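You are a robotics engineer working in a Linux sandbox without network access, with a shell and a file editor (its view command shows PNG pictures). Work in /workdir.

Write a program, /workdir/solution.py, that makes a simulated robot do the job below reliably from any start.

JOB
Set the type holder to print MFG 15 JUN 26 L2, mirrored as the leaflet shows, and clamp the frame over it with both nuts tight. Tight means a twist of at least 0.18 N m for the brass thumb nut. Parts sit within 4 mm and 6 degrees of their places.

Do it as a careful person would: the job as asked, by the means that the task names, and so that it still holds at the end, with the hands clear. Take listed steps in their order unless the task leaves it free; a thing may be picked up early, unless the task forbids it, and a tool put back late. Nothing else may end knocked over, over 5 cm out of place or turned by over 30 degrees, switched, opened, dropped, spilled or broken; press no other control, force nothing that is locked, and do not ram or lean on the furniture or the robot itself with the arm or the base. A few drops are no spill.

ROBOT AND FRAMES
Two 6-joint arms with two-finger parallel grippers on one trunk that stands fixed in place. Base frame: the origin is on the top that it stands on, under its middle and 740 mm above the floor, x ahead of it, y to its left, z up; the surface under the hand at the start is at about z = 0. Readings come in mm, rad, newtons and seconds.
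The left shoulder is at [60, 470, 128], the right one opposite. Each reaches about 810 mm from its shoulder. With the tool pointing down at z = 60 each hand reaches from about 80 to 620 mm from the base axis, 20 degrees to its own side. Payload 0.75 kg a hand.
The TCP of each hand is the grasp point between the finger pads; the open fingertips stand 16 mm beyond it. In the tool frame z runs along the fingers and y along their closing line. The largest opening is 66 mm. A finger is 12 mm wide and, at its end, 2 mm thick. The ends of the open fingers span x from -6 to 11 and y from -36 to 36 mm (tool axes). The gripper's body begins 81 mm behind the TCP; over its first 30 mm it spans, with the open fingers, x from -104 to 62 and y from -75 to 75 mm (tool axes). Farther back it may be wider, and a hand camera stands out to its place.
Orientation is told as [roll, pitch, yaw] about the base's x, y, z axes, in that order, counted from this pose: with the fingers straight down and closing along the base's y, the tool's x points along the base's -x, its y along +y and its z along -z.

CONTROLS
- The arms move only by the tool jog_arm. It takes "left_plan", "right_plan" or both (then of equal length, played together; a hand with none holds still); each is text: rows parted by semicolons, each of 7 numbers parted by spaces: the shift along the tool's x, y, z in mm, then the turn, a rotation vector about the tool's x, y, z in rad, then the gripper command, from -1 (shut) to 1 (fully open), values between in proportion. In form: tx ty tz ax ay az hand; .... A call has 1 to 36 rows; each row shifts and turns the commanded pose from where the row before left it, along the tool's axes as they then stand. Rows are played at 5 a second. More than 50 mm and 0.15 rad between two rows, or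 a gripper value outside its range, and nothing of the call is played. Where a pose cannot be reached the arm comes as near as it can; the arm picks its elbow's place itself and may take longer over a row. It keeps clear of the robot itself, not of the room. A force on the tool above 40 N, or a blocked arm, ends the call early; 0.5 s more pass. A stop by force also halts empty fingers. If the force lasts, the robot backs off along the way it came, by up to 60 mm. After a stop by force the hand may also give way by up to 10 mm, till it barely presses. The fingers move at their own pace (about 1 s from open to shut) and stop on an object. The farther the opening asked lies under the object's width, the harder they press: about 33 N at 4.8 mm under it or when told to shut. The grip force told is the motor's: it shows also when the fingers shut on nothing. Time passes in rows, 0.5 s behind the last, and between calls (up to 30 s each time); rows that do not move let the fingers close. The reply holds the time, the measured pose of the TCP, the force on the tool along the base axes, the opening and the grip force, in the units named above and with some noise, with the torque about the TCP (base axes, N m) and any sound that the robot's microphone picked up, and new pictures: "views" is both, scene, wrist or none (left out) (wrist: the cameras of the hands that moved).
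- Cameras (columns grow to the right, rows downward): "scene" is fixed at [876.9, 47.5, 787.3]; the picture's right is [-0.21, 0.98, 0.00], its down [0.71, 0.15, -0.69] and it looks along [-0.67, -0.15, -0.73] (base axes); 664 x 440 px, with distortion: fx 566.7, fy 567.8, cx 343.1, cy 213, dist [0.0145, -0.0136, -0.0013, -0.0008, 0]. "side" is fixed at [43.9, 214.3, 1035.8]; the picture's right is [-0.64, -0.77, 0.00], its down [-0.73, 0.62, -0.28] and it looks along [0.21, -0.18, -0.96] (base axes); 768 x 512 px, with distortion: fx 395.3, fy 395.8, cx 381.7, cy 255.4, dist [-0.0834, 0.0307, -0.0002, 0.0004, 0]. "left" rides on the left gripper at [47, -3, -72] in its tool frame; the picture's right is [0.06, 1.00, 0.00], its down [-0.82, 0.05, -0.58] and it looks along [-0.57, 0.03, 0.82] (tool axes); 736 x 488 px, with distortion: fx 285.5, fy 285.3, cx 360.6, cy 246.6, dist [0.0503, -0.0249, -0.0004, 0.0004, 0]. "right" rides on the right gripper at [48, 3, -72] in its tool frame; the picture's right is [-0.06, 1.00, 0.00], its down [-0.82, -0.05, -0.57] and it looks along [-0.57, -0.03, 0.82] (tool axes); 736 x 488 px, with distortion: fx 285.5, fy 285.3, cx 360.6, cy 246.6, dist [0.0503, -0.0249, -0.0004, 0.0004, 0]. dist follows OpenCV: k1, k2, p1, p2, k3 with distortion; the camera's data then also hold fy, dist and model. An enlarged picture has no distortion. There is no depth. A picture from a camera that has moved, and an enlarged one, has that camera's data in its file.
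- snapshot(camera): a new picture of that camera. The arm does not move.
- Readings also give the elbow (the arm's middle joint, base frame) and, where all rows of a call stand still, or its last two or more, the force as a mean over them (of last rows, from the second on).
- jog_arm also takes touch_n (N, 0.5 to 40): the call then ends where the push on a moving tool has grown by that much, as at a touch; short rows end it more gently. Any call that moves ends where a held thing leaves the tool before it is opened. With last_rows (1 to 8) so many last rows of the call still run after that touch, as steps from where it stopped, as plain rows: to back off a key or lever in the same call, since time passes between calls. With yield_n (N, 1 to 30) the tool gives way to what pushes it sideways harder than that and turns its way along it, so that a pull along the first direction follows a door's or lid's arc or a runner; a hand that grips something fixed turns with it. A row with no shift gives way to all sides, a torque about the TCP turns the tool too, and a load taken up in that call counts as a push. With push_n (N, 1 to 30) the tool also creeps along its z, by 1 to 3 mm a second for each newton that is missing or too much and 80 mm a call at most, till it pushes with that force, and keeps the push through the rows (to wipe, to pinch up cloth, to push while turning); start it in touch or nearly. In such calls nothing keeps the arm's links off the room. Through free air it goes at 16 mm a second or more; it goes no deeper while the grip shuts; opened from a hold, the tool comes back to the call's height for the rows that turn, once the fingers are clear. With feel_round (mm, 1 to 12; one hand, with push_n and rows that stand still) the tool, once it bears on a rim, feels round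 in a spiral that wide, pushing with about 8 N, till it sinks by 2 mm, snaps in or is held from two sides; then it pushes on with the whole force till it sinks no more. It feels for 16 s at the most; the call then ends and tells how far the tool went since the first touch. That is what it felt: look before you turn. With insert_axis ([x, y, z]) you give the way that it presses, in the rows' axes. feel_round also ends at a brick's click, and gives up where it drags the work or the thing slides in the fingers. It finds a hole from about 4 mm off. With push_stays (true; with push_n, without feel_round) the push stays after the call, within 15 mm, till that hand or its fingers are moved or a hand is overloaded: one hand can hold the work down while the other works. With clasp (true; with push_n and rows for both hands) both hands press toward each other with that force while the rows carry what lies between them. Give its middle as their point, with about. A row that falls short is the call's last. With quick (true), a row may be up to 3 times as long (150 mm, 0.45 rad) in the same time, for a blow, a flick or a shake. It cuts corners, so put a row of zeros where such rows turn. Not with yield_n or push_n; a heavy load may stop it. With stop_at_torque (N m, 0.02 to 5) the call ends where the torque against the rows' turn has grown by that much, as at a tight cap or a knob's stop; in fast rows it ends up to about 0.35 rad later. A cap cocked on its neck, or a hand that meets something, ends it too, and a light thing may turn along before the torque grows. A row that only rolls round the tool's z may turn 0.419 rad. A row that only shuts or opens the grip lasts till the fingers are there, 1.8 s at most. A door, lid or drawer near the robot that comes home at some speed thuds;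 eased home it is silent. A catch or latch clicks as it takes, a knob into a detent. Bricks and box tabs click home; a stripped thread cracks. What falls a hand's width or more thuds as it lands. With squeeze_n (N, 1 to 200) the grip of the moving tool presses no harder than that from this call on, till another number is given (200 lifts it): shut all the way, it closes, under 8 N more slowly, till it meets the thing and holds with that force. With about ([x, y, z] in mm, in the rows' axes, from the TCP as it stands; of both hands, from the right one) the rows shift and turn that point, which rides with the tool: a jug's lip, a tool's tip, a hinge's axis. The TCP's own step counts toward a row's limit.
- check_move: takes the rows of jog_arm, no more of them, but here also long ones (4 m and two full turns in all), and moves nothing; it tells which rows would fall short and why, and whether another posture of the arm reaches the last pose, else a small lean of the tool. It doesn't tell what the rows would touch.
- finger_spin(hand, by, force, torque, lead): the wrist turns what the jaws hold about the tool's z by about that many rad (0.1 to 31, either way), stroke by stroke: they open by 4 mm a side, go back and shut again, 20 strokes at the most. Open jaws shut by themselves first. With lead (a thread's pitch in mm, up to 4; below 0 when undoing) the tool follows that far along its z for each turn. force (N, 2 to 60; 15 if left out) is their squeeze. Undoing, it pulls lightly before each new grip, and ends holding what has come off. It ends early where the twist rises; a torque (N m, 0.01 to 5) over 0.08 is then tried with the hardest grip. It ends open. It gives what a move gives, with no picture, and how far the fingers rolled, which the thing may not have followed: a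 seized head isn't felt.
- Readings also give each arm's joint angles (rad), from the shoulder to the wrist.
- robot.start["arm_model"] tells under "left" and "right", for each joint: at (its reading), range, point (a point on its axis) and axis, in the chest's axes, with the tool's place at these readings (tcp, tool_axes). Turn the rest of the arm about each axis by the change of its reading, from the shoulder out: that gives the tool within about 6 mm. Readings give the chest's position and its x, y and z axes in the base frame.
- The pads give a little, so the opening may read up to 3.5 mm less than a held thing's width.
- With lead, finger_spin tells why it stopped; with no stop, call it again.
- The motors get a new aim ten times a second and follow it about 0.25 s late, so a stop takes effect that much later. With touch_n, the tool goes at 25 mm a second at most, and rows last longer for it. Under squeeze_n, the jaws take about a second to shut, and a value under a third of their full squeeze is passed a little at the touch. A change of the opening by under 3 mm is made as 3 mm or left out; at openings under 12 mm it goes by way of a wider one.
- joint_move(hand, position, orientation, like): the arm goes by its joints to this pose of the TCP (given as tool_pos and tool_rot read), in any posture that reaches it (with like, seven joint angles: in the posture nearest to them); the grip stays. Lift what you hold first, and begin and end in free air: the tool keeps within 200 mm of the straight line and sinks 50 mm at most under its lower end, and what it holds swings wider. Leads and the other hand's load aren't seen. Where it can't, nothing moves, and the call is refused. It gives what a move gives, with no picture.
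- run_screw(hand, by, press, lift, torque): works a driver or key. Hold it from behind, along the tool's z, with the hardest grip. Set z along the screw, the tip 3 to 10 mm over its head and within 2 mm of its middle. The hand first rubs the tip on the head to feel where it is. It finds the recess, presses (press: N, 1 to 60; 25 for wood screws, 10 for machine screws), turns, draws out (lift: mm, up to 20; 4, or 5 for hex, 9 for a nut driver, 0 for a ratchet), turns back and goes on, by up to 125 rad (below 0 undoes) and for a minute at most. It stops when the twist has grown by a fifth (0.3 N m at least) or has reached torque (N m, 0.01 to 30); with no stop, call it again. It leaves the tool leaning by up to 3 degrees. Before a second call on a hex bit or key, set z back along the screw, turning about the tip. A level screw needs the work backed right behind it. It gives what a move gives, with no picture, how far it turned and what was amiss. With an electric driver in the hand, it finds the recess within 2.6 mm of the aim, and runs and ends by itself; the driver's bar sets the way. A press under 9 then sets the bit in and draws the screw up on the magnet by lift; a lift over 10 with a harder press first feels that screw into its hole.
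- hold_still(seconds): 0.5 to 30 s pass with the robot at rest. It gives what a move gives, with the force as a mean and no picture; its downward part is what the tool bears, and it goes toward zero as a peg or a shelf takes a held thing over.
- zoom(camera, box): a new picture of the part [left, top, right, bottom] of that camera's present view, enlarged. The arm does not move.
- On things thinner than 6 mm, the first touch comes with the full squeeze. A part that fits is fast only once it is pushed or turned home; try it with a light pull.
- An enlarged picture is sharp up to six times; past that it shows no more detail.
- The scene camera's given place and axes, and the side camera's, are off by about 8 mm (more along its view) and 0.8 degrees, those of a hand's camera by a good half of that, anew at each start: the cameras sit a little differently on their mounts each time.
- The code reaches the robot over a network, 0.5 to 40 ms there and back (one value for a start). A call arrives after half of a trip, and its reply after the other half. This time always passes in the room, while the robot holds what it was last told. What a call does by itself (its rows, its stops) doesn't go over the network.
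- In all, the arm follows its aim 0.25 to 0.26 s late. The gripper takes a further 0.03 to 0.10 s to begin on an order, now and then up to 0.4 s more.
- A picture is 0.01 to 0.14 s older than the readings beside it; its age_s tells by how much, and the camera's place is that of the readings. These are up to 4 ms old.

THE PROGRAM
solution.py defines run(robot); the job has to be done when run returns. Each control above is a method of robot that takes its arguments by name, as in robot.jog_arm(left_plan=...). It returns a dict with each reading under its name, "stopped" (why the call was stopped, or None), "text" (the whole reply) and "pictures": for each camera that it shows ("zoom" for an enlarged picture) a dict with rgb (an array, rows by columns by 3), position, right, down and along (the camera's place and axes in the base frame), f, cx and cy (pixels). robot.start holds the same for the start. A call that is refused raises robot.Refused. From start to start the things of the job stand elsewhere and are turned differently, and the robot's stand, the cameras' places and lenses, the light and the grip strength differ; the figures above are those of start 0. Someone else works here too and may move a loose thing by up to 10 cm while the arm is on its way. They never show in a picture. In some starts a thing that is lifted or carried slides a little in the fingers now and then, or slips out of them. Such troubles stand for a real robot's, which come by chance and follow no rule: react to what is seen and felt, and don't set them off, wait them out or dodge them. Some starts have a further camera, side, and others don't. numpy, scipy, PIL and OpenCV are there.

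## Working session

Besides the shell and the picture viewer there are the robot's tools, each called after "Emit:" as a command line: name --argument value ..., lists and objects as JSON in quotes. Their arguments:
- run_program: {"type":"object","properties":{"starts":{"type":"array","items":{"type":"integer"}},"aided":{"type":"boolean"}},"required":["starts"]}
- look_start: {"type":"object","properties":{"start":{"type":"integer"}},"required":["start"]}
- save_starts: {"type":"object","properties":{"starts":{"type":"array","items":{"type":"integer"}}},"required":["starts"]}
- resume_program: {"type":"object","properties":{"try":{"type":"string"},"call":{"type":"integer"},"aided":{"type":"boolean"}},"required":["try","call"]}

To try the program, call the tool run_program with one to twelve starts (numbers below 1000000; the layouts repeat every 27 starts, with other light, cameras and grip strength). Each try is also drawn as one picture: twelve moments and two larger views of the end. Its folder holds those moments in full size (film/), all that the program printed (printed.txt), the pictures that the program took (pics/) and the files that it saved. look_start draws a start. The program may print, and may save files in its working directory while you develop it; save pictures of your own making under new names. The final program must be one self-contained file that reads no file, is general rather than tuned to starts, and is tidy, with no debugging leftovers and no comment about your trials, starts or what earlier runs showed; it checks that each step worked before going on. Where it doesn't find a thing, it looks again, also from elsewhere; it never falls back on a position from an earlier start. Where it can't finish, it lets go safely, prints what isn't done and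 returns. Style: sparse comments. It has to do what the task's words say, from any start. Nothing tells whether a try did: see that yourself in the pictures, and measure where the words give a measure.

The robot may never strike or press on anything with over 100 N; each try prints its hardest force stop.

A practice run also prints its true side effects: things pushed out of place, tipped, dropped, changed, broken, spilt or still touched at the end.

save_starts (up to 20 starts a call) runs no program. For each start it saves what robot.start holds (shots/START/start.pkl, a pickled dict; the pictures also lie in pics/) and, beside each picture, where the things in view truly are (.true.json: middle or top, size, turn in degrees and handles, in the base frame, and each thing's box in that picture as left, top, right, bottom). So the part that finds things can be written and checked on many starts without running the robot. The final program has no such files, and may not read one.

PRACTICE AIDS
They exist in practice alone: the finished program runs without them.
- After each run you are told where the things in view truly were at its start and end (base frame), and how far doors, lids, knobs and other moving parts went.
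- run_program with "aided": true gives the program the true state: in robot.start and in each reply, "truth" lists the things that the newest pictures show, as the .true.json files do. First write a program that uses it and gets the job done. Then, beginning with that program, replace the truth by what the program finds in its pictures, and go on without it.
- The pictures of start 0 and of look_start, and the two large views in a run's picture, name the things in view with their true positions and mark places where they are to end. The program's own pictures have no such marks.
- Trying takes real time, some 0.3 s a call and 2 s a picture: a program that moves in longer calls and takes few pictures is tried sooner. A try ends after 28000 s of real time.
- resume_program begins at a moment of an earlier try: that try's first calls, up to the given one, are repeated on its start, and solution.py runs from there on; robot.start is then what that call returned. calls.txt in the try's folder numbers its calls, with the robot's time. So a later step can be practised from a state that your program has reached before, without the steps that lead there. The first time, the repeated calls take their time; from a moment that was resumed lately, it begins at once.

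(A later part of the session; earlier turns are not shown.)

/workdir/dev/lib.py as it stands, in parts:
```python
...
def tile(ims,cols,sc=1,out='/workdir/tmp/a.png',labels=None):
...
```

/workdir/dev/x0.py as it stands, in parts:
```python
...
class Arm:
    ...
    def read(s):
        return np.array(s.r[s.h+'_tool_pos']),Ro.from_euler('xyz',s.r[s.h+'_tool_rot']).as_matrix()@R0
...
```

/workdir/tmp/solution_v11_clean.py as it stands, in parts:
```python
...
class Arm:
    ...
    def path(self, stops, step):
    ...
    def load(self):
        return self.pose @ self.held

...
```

View /workdir/runs/104_start200/film.png

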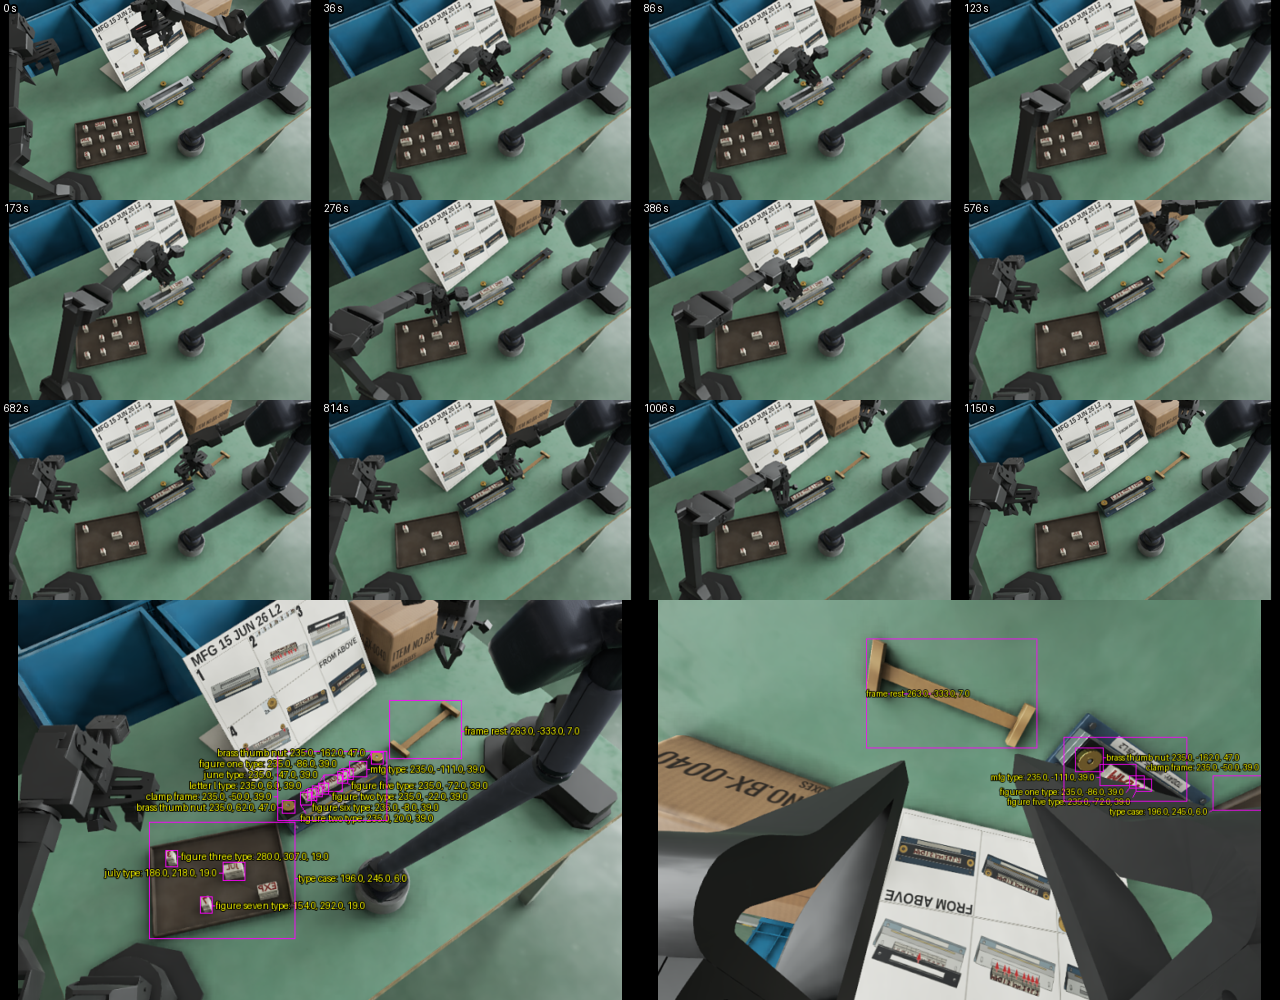

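```bash
cd /workdir; cmp solution.py tmp/solution_v11_clean.py && echo same; cat dev/shots.py; cat dev/tight.py; python3 dev/tight.py 089 | tail -n 14 | cut -c1-200; wc -c runs/104_start*/printed.txt | tail -n 1; ls runs/104_start200
```

```text
same
import sys,glob,json,re,numpy as np
run,t0,t1=sys.argv[1],float(sys.argv[2]),float(sys.argv[3])
T={int(l.split()[0]):float(l.split()[1]) for l in open(f'/workdir/runs/{run}/calls.txt') if l.strip() and l[0].isdigit()}
out=[]
for f in sorted(glob.glob(f'/workdir/runs/{run}/pics/*.json')):
    if 'true' in f: continue
    n=f.split('/')[-1][:-5];k=int(n.split('_')[0]);d=json.load(open(f))
    if t0<=T.get(k,0)<=t1: out.append(f"{n.replace('_zoom','z').replace('_left','l').replace('_right','r')}@{T.get(k,0):.0f}{np.array(d['position']).round().astype(int).tolist()}".replace(' ',''))
print(' '.join(out))
import sys,re,glob
for r in sorted(glob.glob('/workdir/runs/'+sys.argv[1]+'*')):
    out=[];cur=[];seated=False;last=None
    for l in open(r+'/log.txt'):
        if 'spin<stroke' in l:
            g=re.search(r' w([\d.]+) g(\d+)',l);w=float(g.group(1))
            if w>30: continue
            m=re.search(r'M\[[^,]*, [^,]*, ([^]]*)\]',l)
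            if 'STOP' in l: seated=True;cur.append(('T' if 'torque' in l else 'F')+m.group(1))
            elif seated: cur.append('slip')
            last=g.group(2)
        if l.startswith('gap') and cur: out.append(f"g{last} "+' '.join(cur)+' gap '+l[4:8]);cur=[];seated=False
    print(r.split('_')[-1],' | '.join(out))
start137 g33 T-0.3 T-0.3 T-0.29 T-0.28 T-0.29 T-0.38 gap 2.47 | g33 T-0.29 slip T-0.23 T-0.18 T-0.25 T-0.4 gap 1.31
start145 g33 T-0.29 T-0.33 T-0.31 T-0.23 T-0.21 T-0.4 gap 1.81 | g33 T-0.27 slip T-0.25 T-0.29 T-0.24 T-0.4 gap 1.70
start159 g32 T-0.28 slip T-0.27 T-0.26 T-0.28 T-0.36 gap 0.91 | g32 T-0.22 T-0.28 T-0.21 T-0.27 T-0.26 T-0.44 gap 1.54
start162 g33 T-0.26 T-0.09 T-0.18 slip T-0.11 T-0.22 gap 3.33 | g33 T-0.24 slip T-0.13 slip slip T-0.21 gap 0.36
start166 g33 T-0.32 T-0.35 slip T-0.18 T-0.29 T-0.43 gap 3.09 | g33 T-0.3 T-0.22 T-0.37 T-0.34 T-0.24 T-0.37 gap 1.60
start167 g32 T-0.36 slip T-0.2 T-0.24 T-0.13 T-0.34 gap 1.31 | g32 T-0.27 slip T-0.18 T-0.2 T-0.16 T-0.18 gap 0.99
start168 g33 T-0.32 T-0.22 T-0.23 T-0.17 T-0.2 T-0.32 gap 1.45 | g33 T-0.31 T0.07 T-0.28 T-0.23 T-0.22 T-0.4 gap 0.73
start169 g29 T-0.27 T-0.17 T-0.19 slip slip T-0.2 gap 4.00 | g30 T-0.2 slip T-0.1 slip slip T-0.08 gap 1.80
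start170 g32 T-0.29 T-0.25 T-0.22 T-0.26 T-0.19 T-0.33 gap 1.63 | g33 T-0.3 slip T-0.22 T-0.23 T-0.25 T-0.42 gap 1.74
start171 g23 T-0.22 slip slip slip slip T-0.24 gap 0.31 | g23 T-0.17 slip slip slip slip T-0.3 gap 1.38
start172 g32 T-0.38 T-0.25 T-0.2 T-0.02 T-0.2 T-0.32 gap -0.5 | g33 T-0.31 slip T-0.23 T-0.28 T-0.2 T-0.33 gap 0.79
start173 g23 T-0.27 slip slip slip slip slip T-0.24 gap 1.37 | g23 T-0.22 slip slip slip slip T-0.15 gap 2.01
0 total
calls.txt
film
film.png
pics
printed.txt
solution.py
```

```bash
cd /workdir && cat src/80_nuts.py | sed -n '/    def screw/,$p' | head -n 120; grep -n "def " src/80_nuts.py
```

```text
10:    def __init__(self, bench):
14:    def survey(self, wanted):
35:    def rescue(self, spots, floor=2.0):
44:    def clear_holder(self, arm):
56:    def hold(yaw, tilt=0.0):
60:    def best_hold(self, arm, T, picture, tilts, bend=0.8):
76:    def pick(self, arm, T, hold):
96:    def gripped(arm):
99:    def check_held(self, arm, hold):
108:    def relay(self, arm, T, picture):
134:    def start_thread(self, arm, stud, hold, wobble):
139:        def at(back, height):
142:        def sight(spread):
172:    def stroke(self, arm, stud, angle, twist):
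186:    def run_down(self, arm, stud):
202:    def nut_gap(self, arm, stud):
218:    def regain(self, arm, stud):
222:        def at(height):
238:    def fetch(self, arm):
258:    def fasten(self, arm, u):
```

```bash
cd /workdir && cat > tmp/ph.py <<'E'
import glob,json,numpy as np,os,sys
for r in sorted(glob.glob('/workdir/runs/104_*')):
    L=[l.split() for l in open(r+'/calls.txt') if l[0].isdigit()]
    P=[]
    for f in sorted(glob.glob(r+'/pics/*.json')):
        if 'true' in f: continue
        n=os.path.basename(f)[:-5];k,c=n.split('_');P.append((int(k),c,np.array(json.load(open(f))['position'])))
    first_r=next(k for k,c,p in P if c=='right' and k>40)
    A=[x for x in P if x[0]<first_r];B=[x for x in P if x[0]>=first_r]
    hi=lambda S:sum(1 for k,c,p in S if c in('left','right') and p[2]>270)
    print(r[-3:],'sort phase pics',len(A),'high',hi(A),'| frame+nut pics',len(B),'high',hi(B),'fixed',sum(c in('scene',) for k,c,p in B),'first right',first_r,'checks',sum(l[3]=='check_move' for l in L))
E
python3 tmp/ph.py; sed -n '/    def fetch/,$p' src/80_nuts.py
```

```text
198 sort phase pics 80 high 5 | frame+nut pics 47 high 6 fixed 1 first right 300 checks 61
199 sort phase pics 90 high 8 | frame+nut pics 43 high 4 fixed 1 first right 316 checks 13
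200 sort phase pics 108 high 13 | frame+nut pics 69 high 7 fixed 1 first right 407 checks 34
201 sort phase pics 95 high 7 | frame+nut pics 42 high 5 fixed 1 first right 324 checks 11
202 sort phase pics 79 high 4 | frame+nut pics 42 high 4 fixed 1 first right 298 checks 13
203 sort phase pics 83 high 4 | frame+nut pics 42 high 4 fixed 1 first right 309 checks 15
204 sort phase pics 85 high 4 | frame+nut pics 56 high 9 fixed 1 first right 354 checks 14
205 sort phase pics 80 high 4 | frame+nut pics 40 high 4 fixed 1 first right 307 checks 11
206 sort phase pics 93 high 6 | frame+nut pics 42 high 4 fixed 1 first right 324 checks 14
207 sort phase pics 81 high 4 | frame+nut pics 48 high 5 fixed 1 first right 303 checks 17
208 sort phase pics 80 high 4 | frame+nut pics 42 high 5 fixed 1 first right 298 checks 11
209 sort phase pics 76 high 4 | frame+nut pics 63 high 13 fixed 3 first right 275 checks 146
    def fetch(self, arm):
        bench = self.bench
        if bench.setbacks:
            self.clear_holder(arm)
        if bench.setbacks or not self.loose:
            self.survey(2 - len(self.turned))
        self.loose.sort(key=lambda nut: nut[0][1, 3] * np.sign(arm.chain.shoulder[1]))
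        T, picture = self.loose.pop()
        for bend in (0.98, 0.8):
            bench.clear_for(arm)
            hold = self.best_hold(arm, T, picture, [0], bend)
            if hold is not None:
                if self.pick(arm, T, hold):
                    return hold
                Righter(bench, arm).turn_nut_over()
                raise Trouble("the nut lay upside down")
            if bend > 0.8:
                T, picture = self.relay(arm, T, picture)
        raise Trouble("the nut is out of reach")

    def fasten(self, arm, u):
        stud = self.bench.in_holder(u, 0, STUD_HEIGHT)
        if self.bench.setbacks and (self.nut_gap(arm, stud) is not None or arm in self.turned):
            self.regain(arm, stud)
        else:
            hold = self.fetch(arm)
            if not any(self.start_thread(arm, stud, hold, wobble) for wobble in (4.5, 6, 4.5, 6)):
                raise Trouble("the nut didn't take on its stud")
        self.turned.setdefault(arm, 0.0)
        self.run_down(arm, stud)
        arm.grip(38)
        arm.rise(60)
        gap = self.nut_gap(arm, stud)
        if gap is None or gap > (8 if self.turned[arm] > 6.5 * self.STROKE else 5):
            raise Trouble("the nut isn't down on the frame")
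```

```bash
cd /workdir && sed -n '/    def stroke/,/    def nut_gap/p' src/80_nuts.py; cat > tmp/sheet.py <<'E'
import sys,glob,os,json,cv2,numpy as np
exec(open('/workdir/dev/lib.py').read())
run,a,b,cols,sc=sys.argv[1],int(sys.argv[2]),int(sys.argv[3]),int(sys.argv[4]),float(sys.argv[5])
fs=[f for f in sorted(glob.glob(f'/workdir/runs/{run}/pics/*.png')) if a<=int(os.path.basename(f)[:3])<=b and not f.endswith(('scene.png','side.png'))]
tile([cv2.resize(cv2.imread(f),(736,488)) for f in fs],cols,sc,out=sys.argv[6],labels=[os.path.basename(f)[:5] for f in fs]);print(len(fs))
E
python3 tmp/sheet.py 104_start200 440 620 8 0.26 /workdir/tmp/a.png; python3 tmp/sheet.py 104_start200 20 400 12 0.18 /workdir/tmp/b.png
```

```text
    def stroke(self, arm, stud, angle, twist):
        """Takes a fresh grip on the nut and turns it by angle or up to that twist. Gives why it stopped."""
        place = stud[:3, 3] - 4 * Z
        arm.grip(38)
        arm.rebase()
        wound = arm.chain.wound(arm.joints)
        arm.spin(place, FINGERTIP, np.clip(wound - 0.3, -self.STROKE / 2, self.STROKE / 2 - angle) - wound)
        arm.settle(pointing(place, yaw_of(arm.pose @ pose(turn=FINGERS_DOWN))) @ pose(-FINGERTIP), 2.2, 2, step=5)
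        arm.grip(0)
        if not self.gripped(arm):
            del self.turned[arm]
            raise Trouble("the nut isn't on its stud")
        return arm.spin(place, FINGERTIP, angle, stop_at_torque=twist)

    def run_down(self, arm, stud):
        """Turns the nut till it seats, tightens it in short strokes and tries whether it holds."""
        seatings = 0
        for _ in range(18):
            if self.stroke(arm, stud, self.STROKE, self.SEATING):
                for _ in range(4):
                    self.stroke(arm, stud, 0.45, self.TIGHTENING)
                if any("torque" in self.stroke(arm, stud, 0.45, self.SEATING) and self.gripped(arm) for _ in range(4)):
                    return
                seatings += 1
                if seatings == 3:
                    break
            else:
                self.turned[arm] += self.STROKE
        raise Trouble("the nut didn't get tight")

    def nut_gap(self, arm, stud):
39
92
```

View /workdir/tmp/a.png

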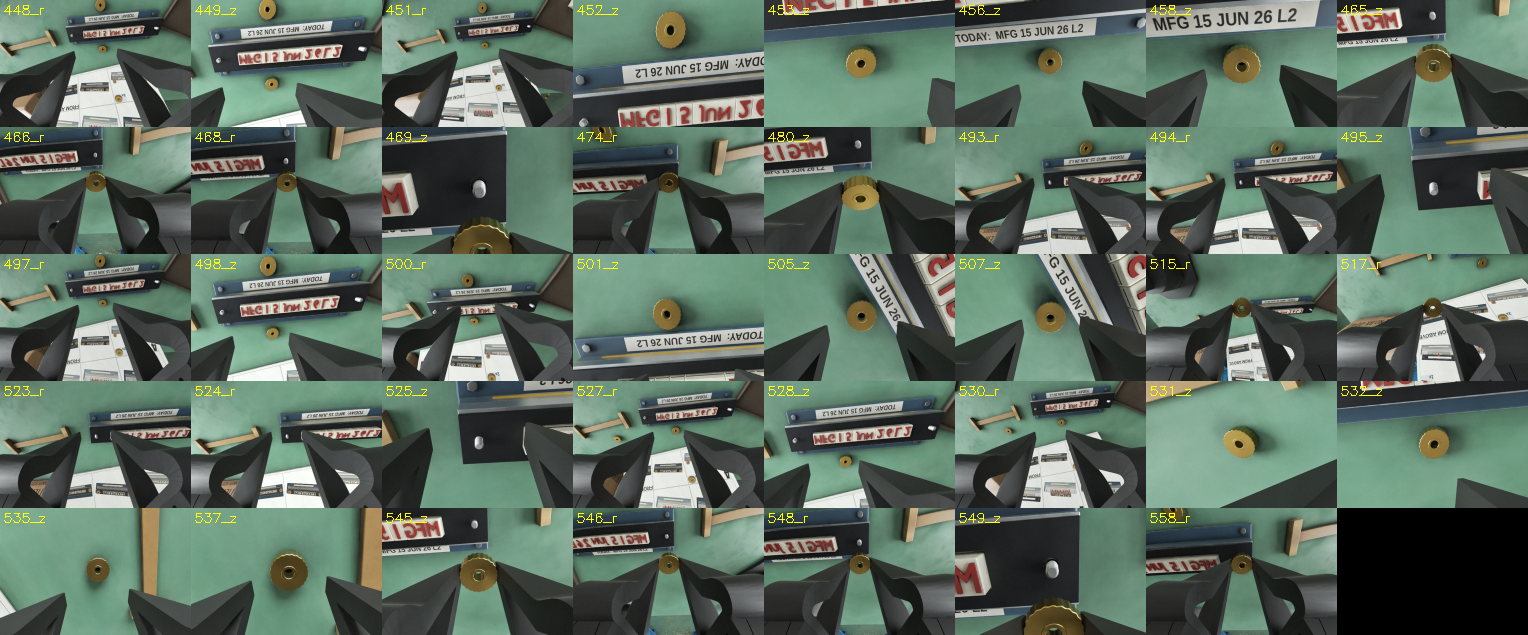

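View /workdir/tmp/b.png

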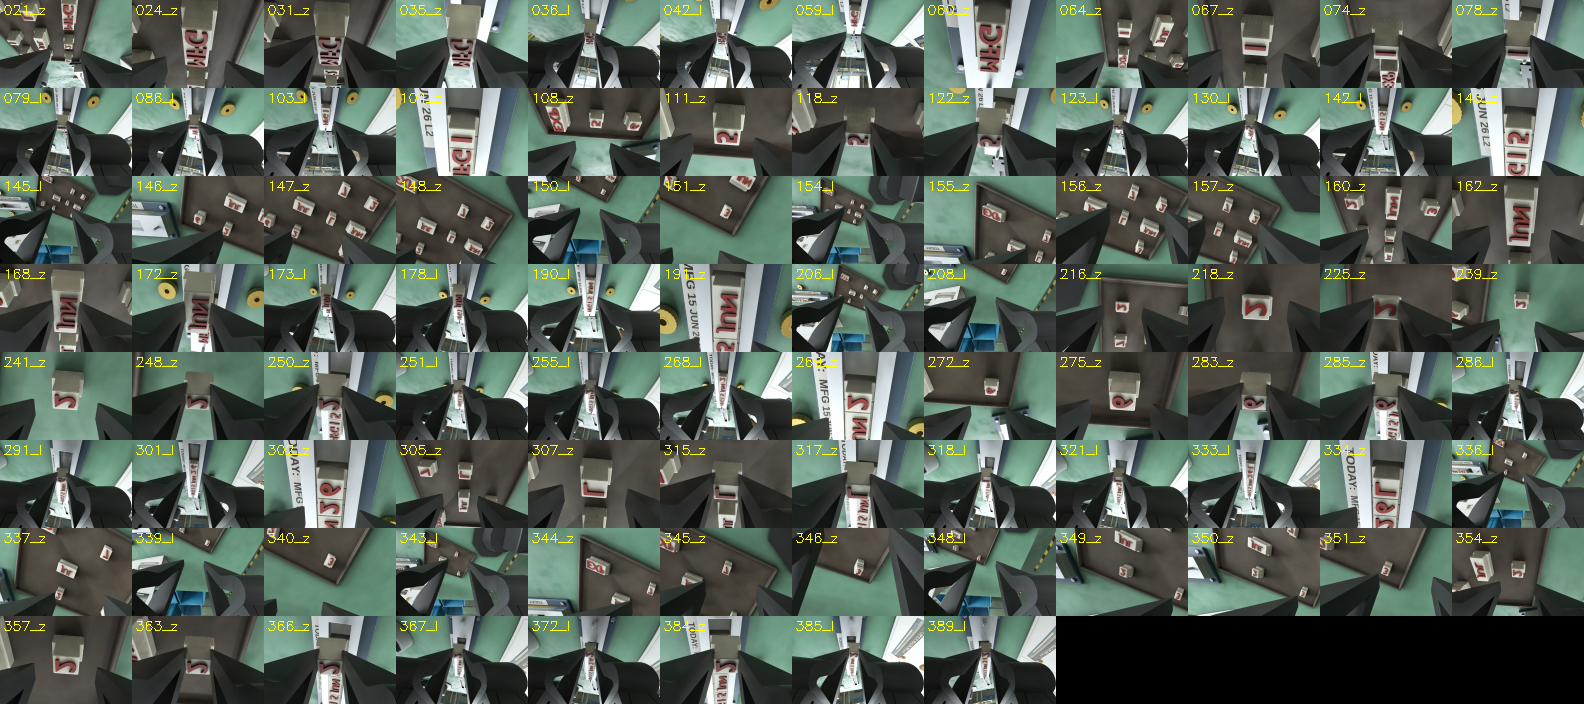

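```bash
cd /workdir && python3 tmp/sheet.py 104_start204 350 560 9 0.23 /workdir/tmp/a.png; python3 tmp/sheet.py 104_start209 270 600 9 0.23 /workdir/tmp/b.png
```

```text
46
46
```

View /workdir/tmp/a.png

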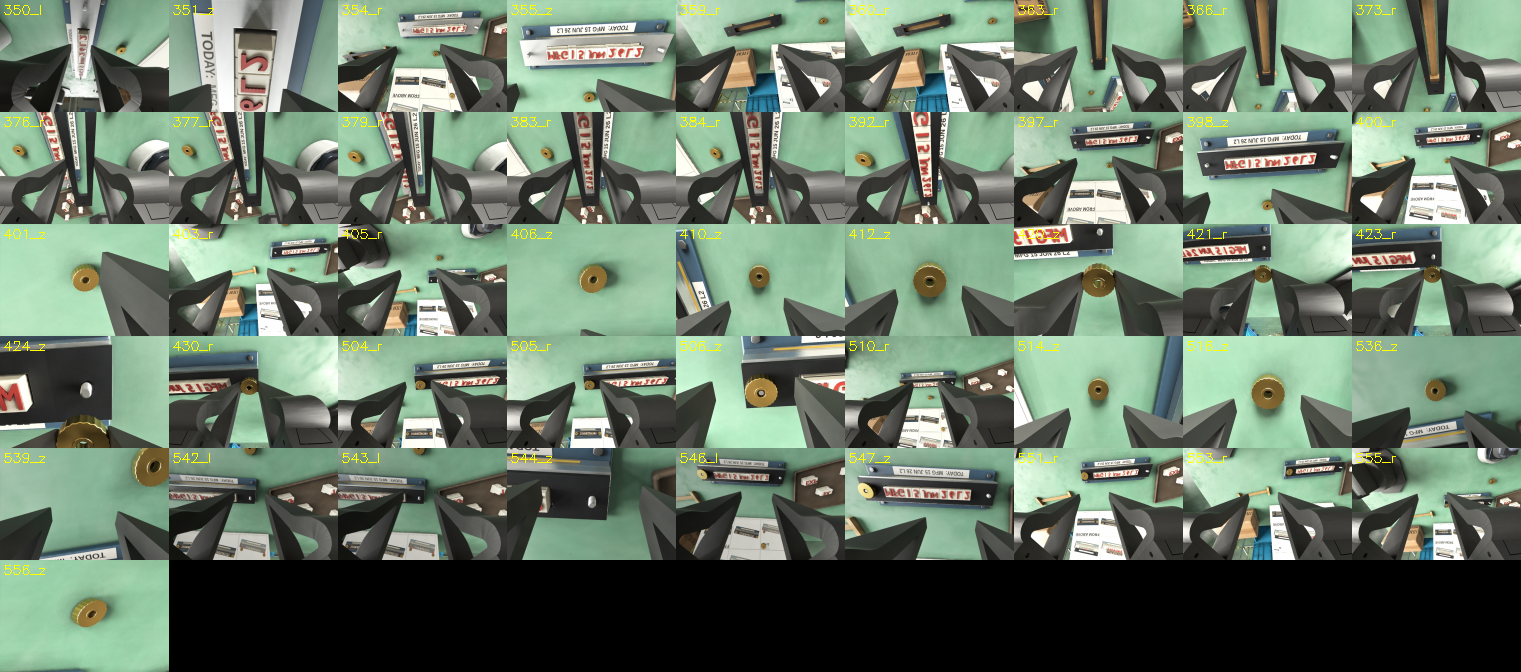

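View /workdir/tmp/b.png

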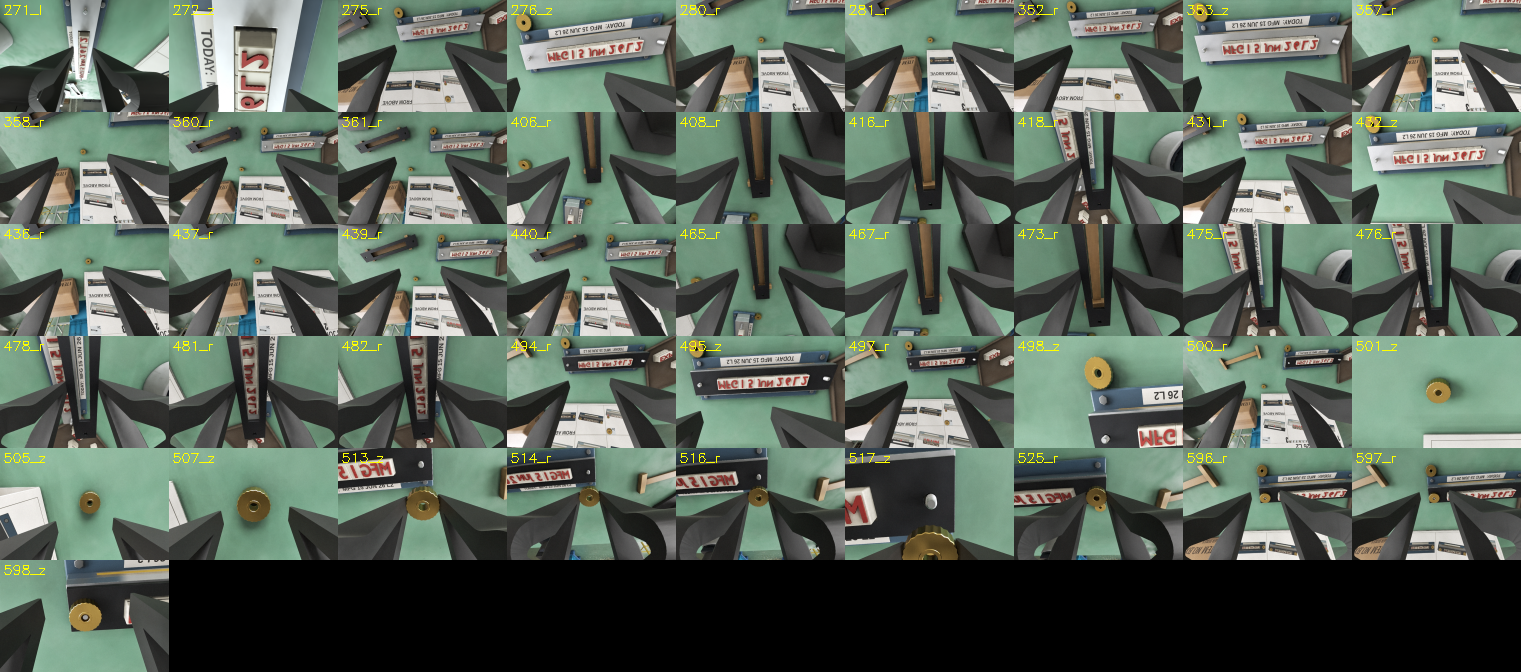

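```bash
cd /workdir && cmp solution.py tmp/solution_v11_clean.py && echo "identical to tested build" ; wc -l solution.py; python3 -c "import ast;ast.parse(open('solution.py').read());print('parses')"; grep -nE "open\(|np\.load|pickle|imread|imwrite|truth|\.save\(" solution.py; grep -n "^import\|^from" solution.py; grep -n "print(" solution.py; ls -dt */ | head
```

```text
identical to tested build
2098 solution.py
parses
6:from collections import namedtuple
7:from functools import lru_cache, partial
8:from itertools import product
10:import cv2
11:import numpy as np
12:from scipy.spatial.transform import Rotation
2091:            print(f"Stopped: {bench.problem}. Not done: {', '.join(name for name, _ in steps[k:] + nuts)}.")
2096:                print(f"Not done: {name}: {bench.problem}.")
2098:        print(f"The hands may not be clear: {bench.problem}.")
tmp/
runs/
dev/
shots/
src/
__pycache__/
pics/
start0/
```

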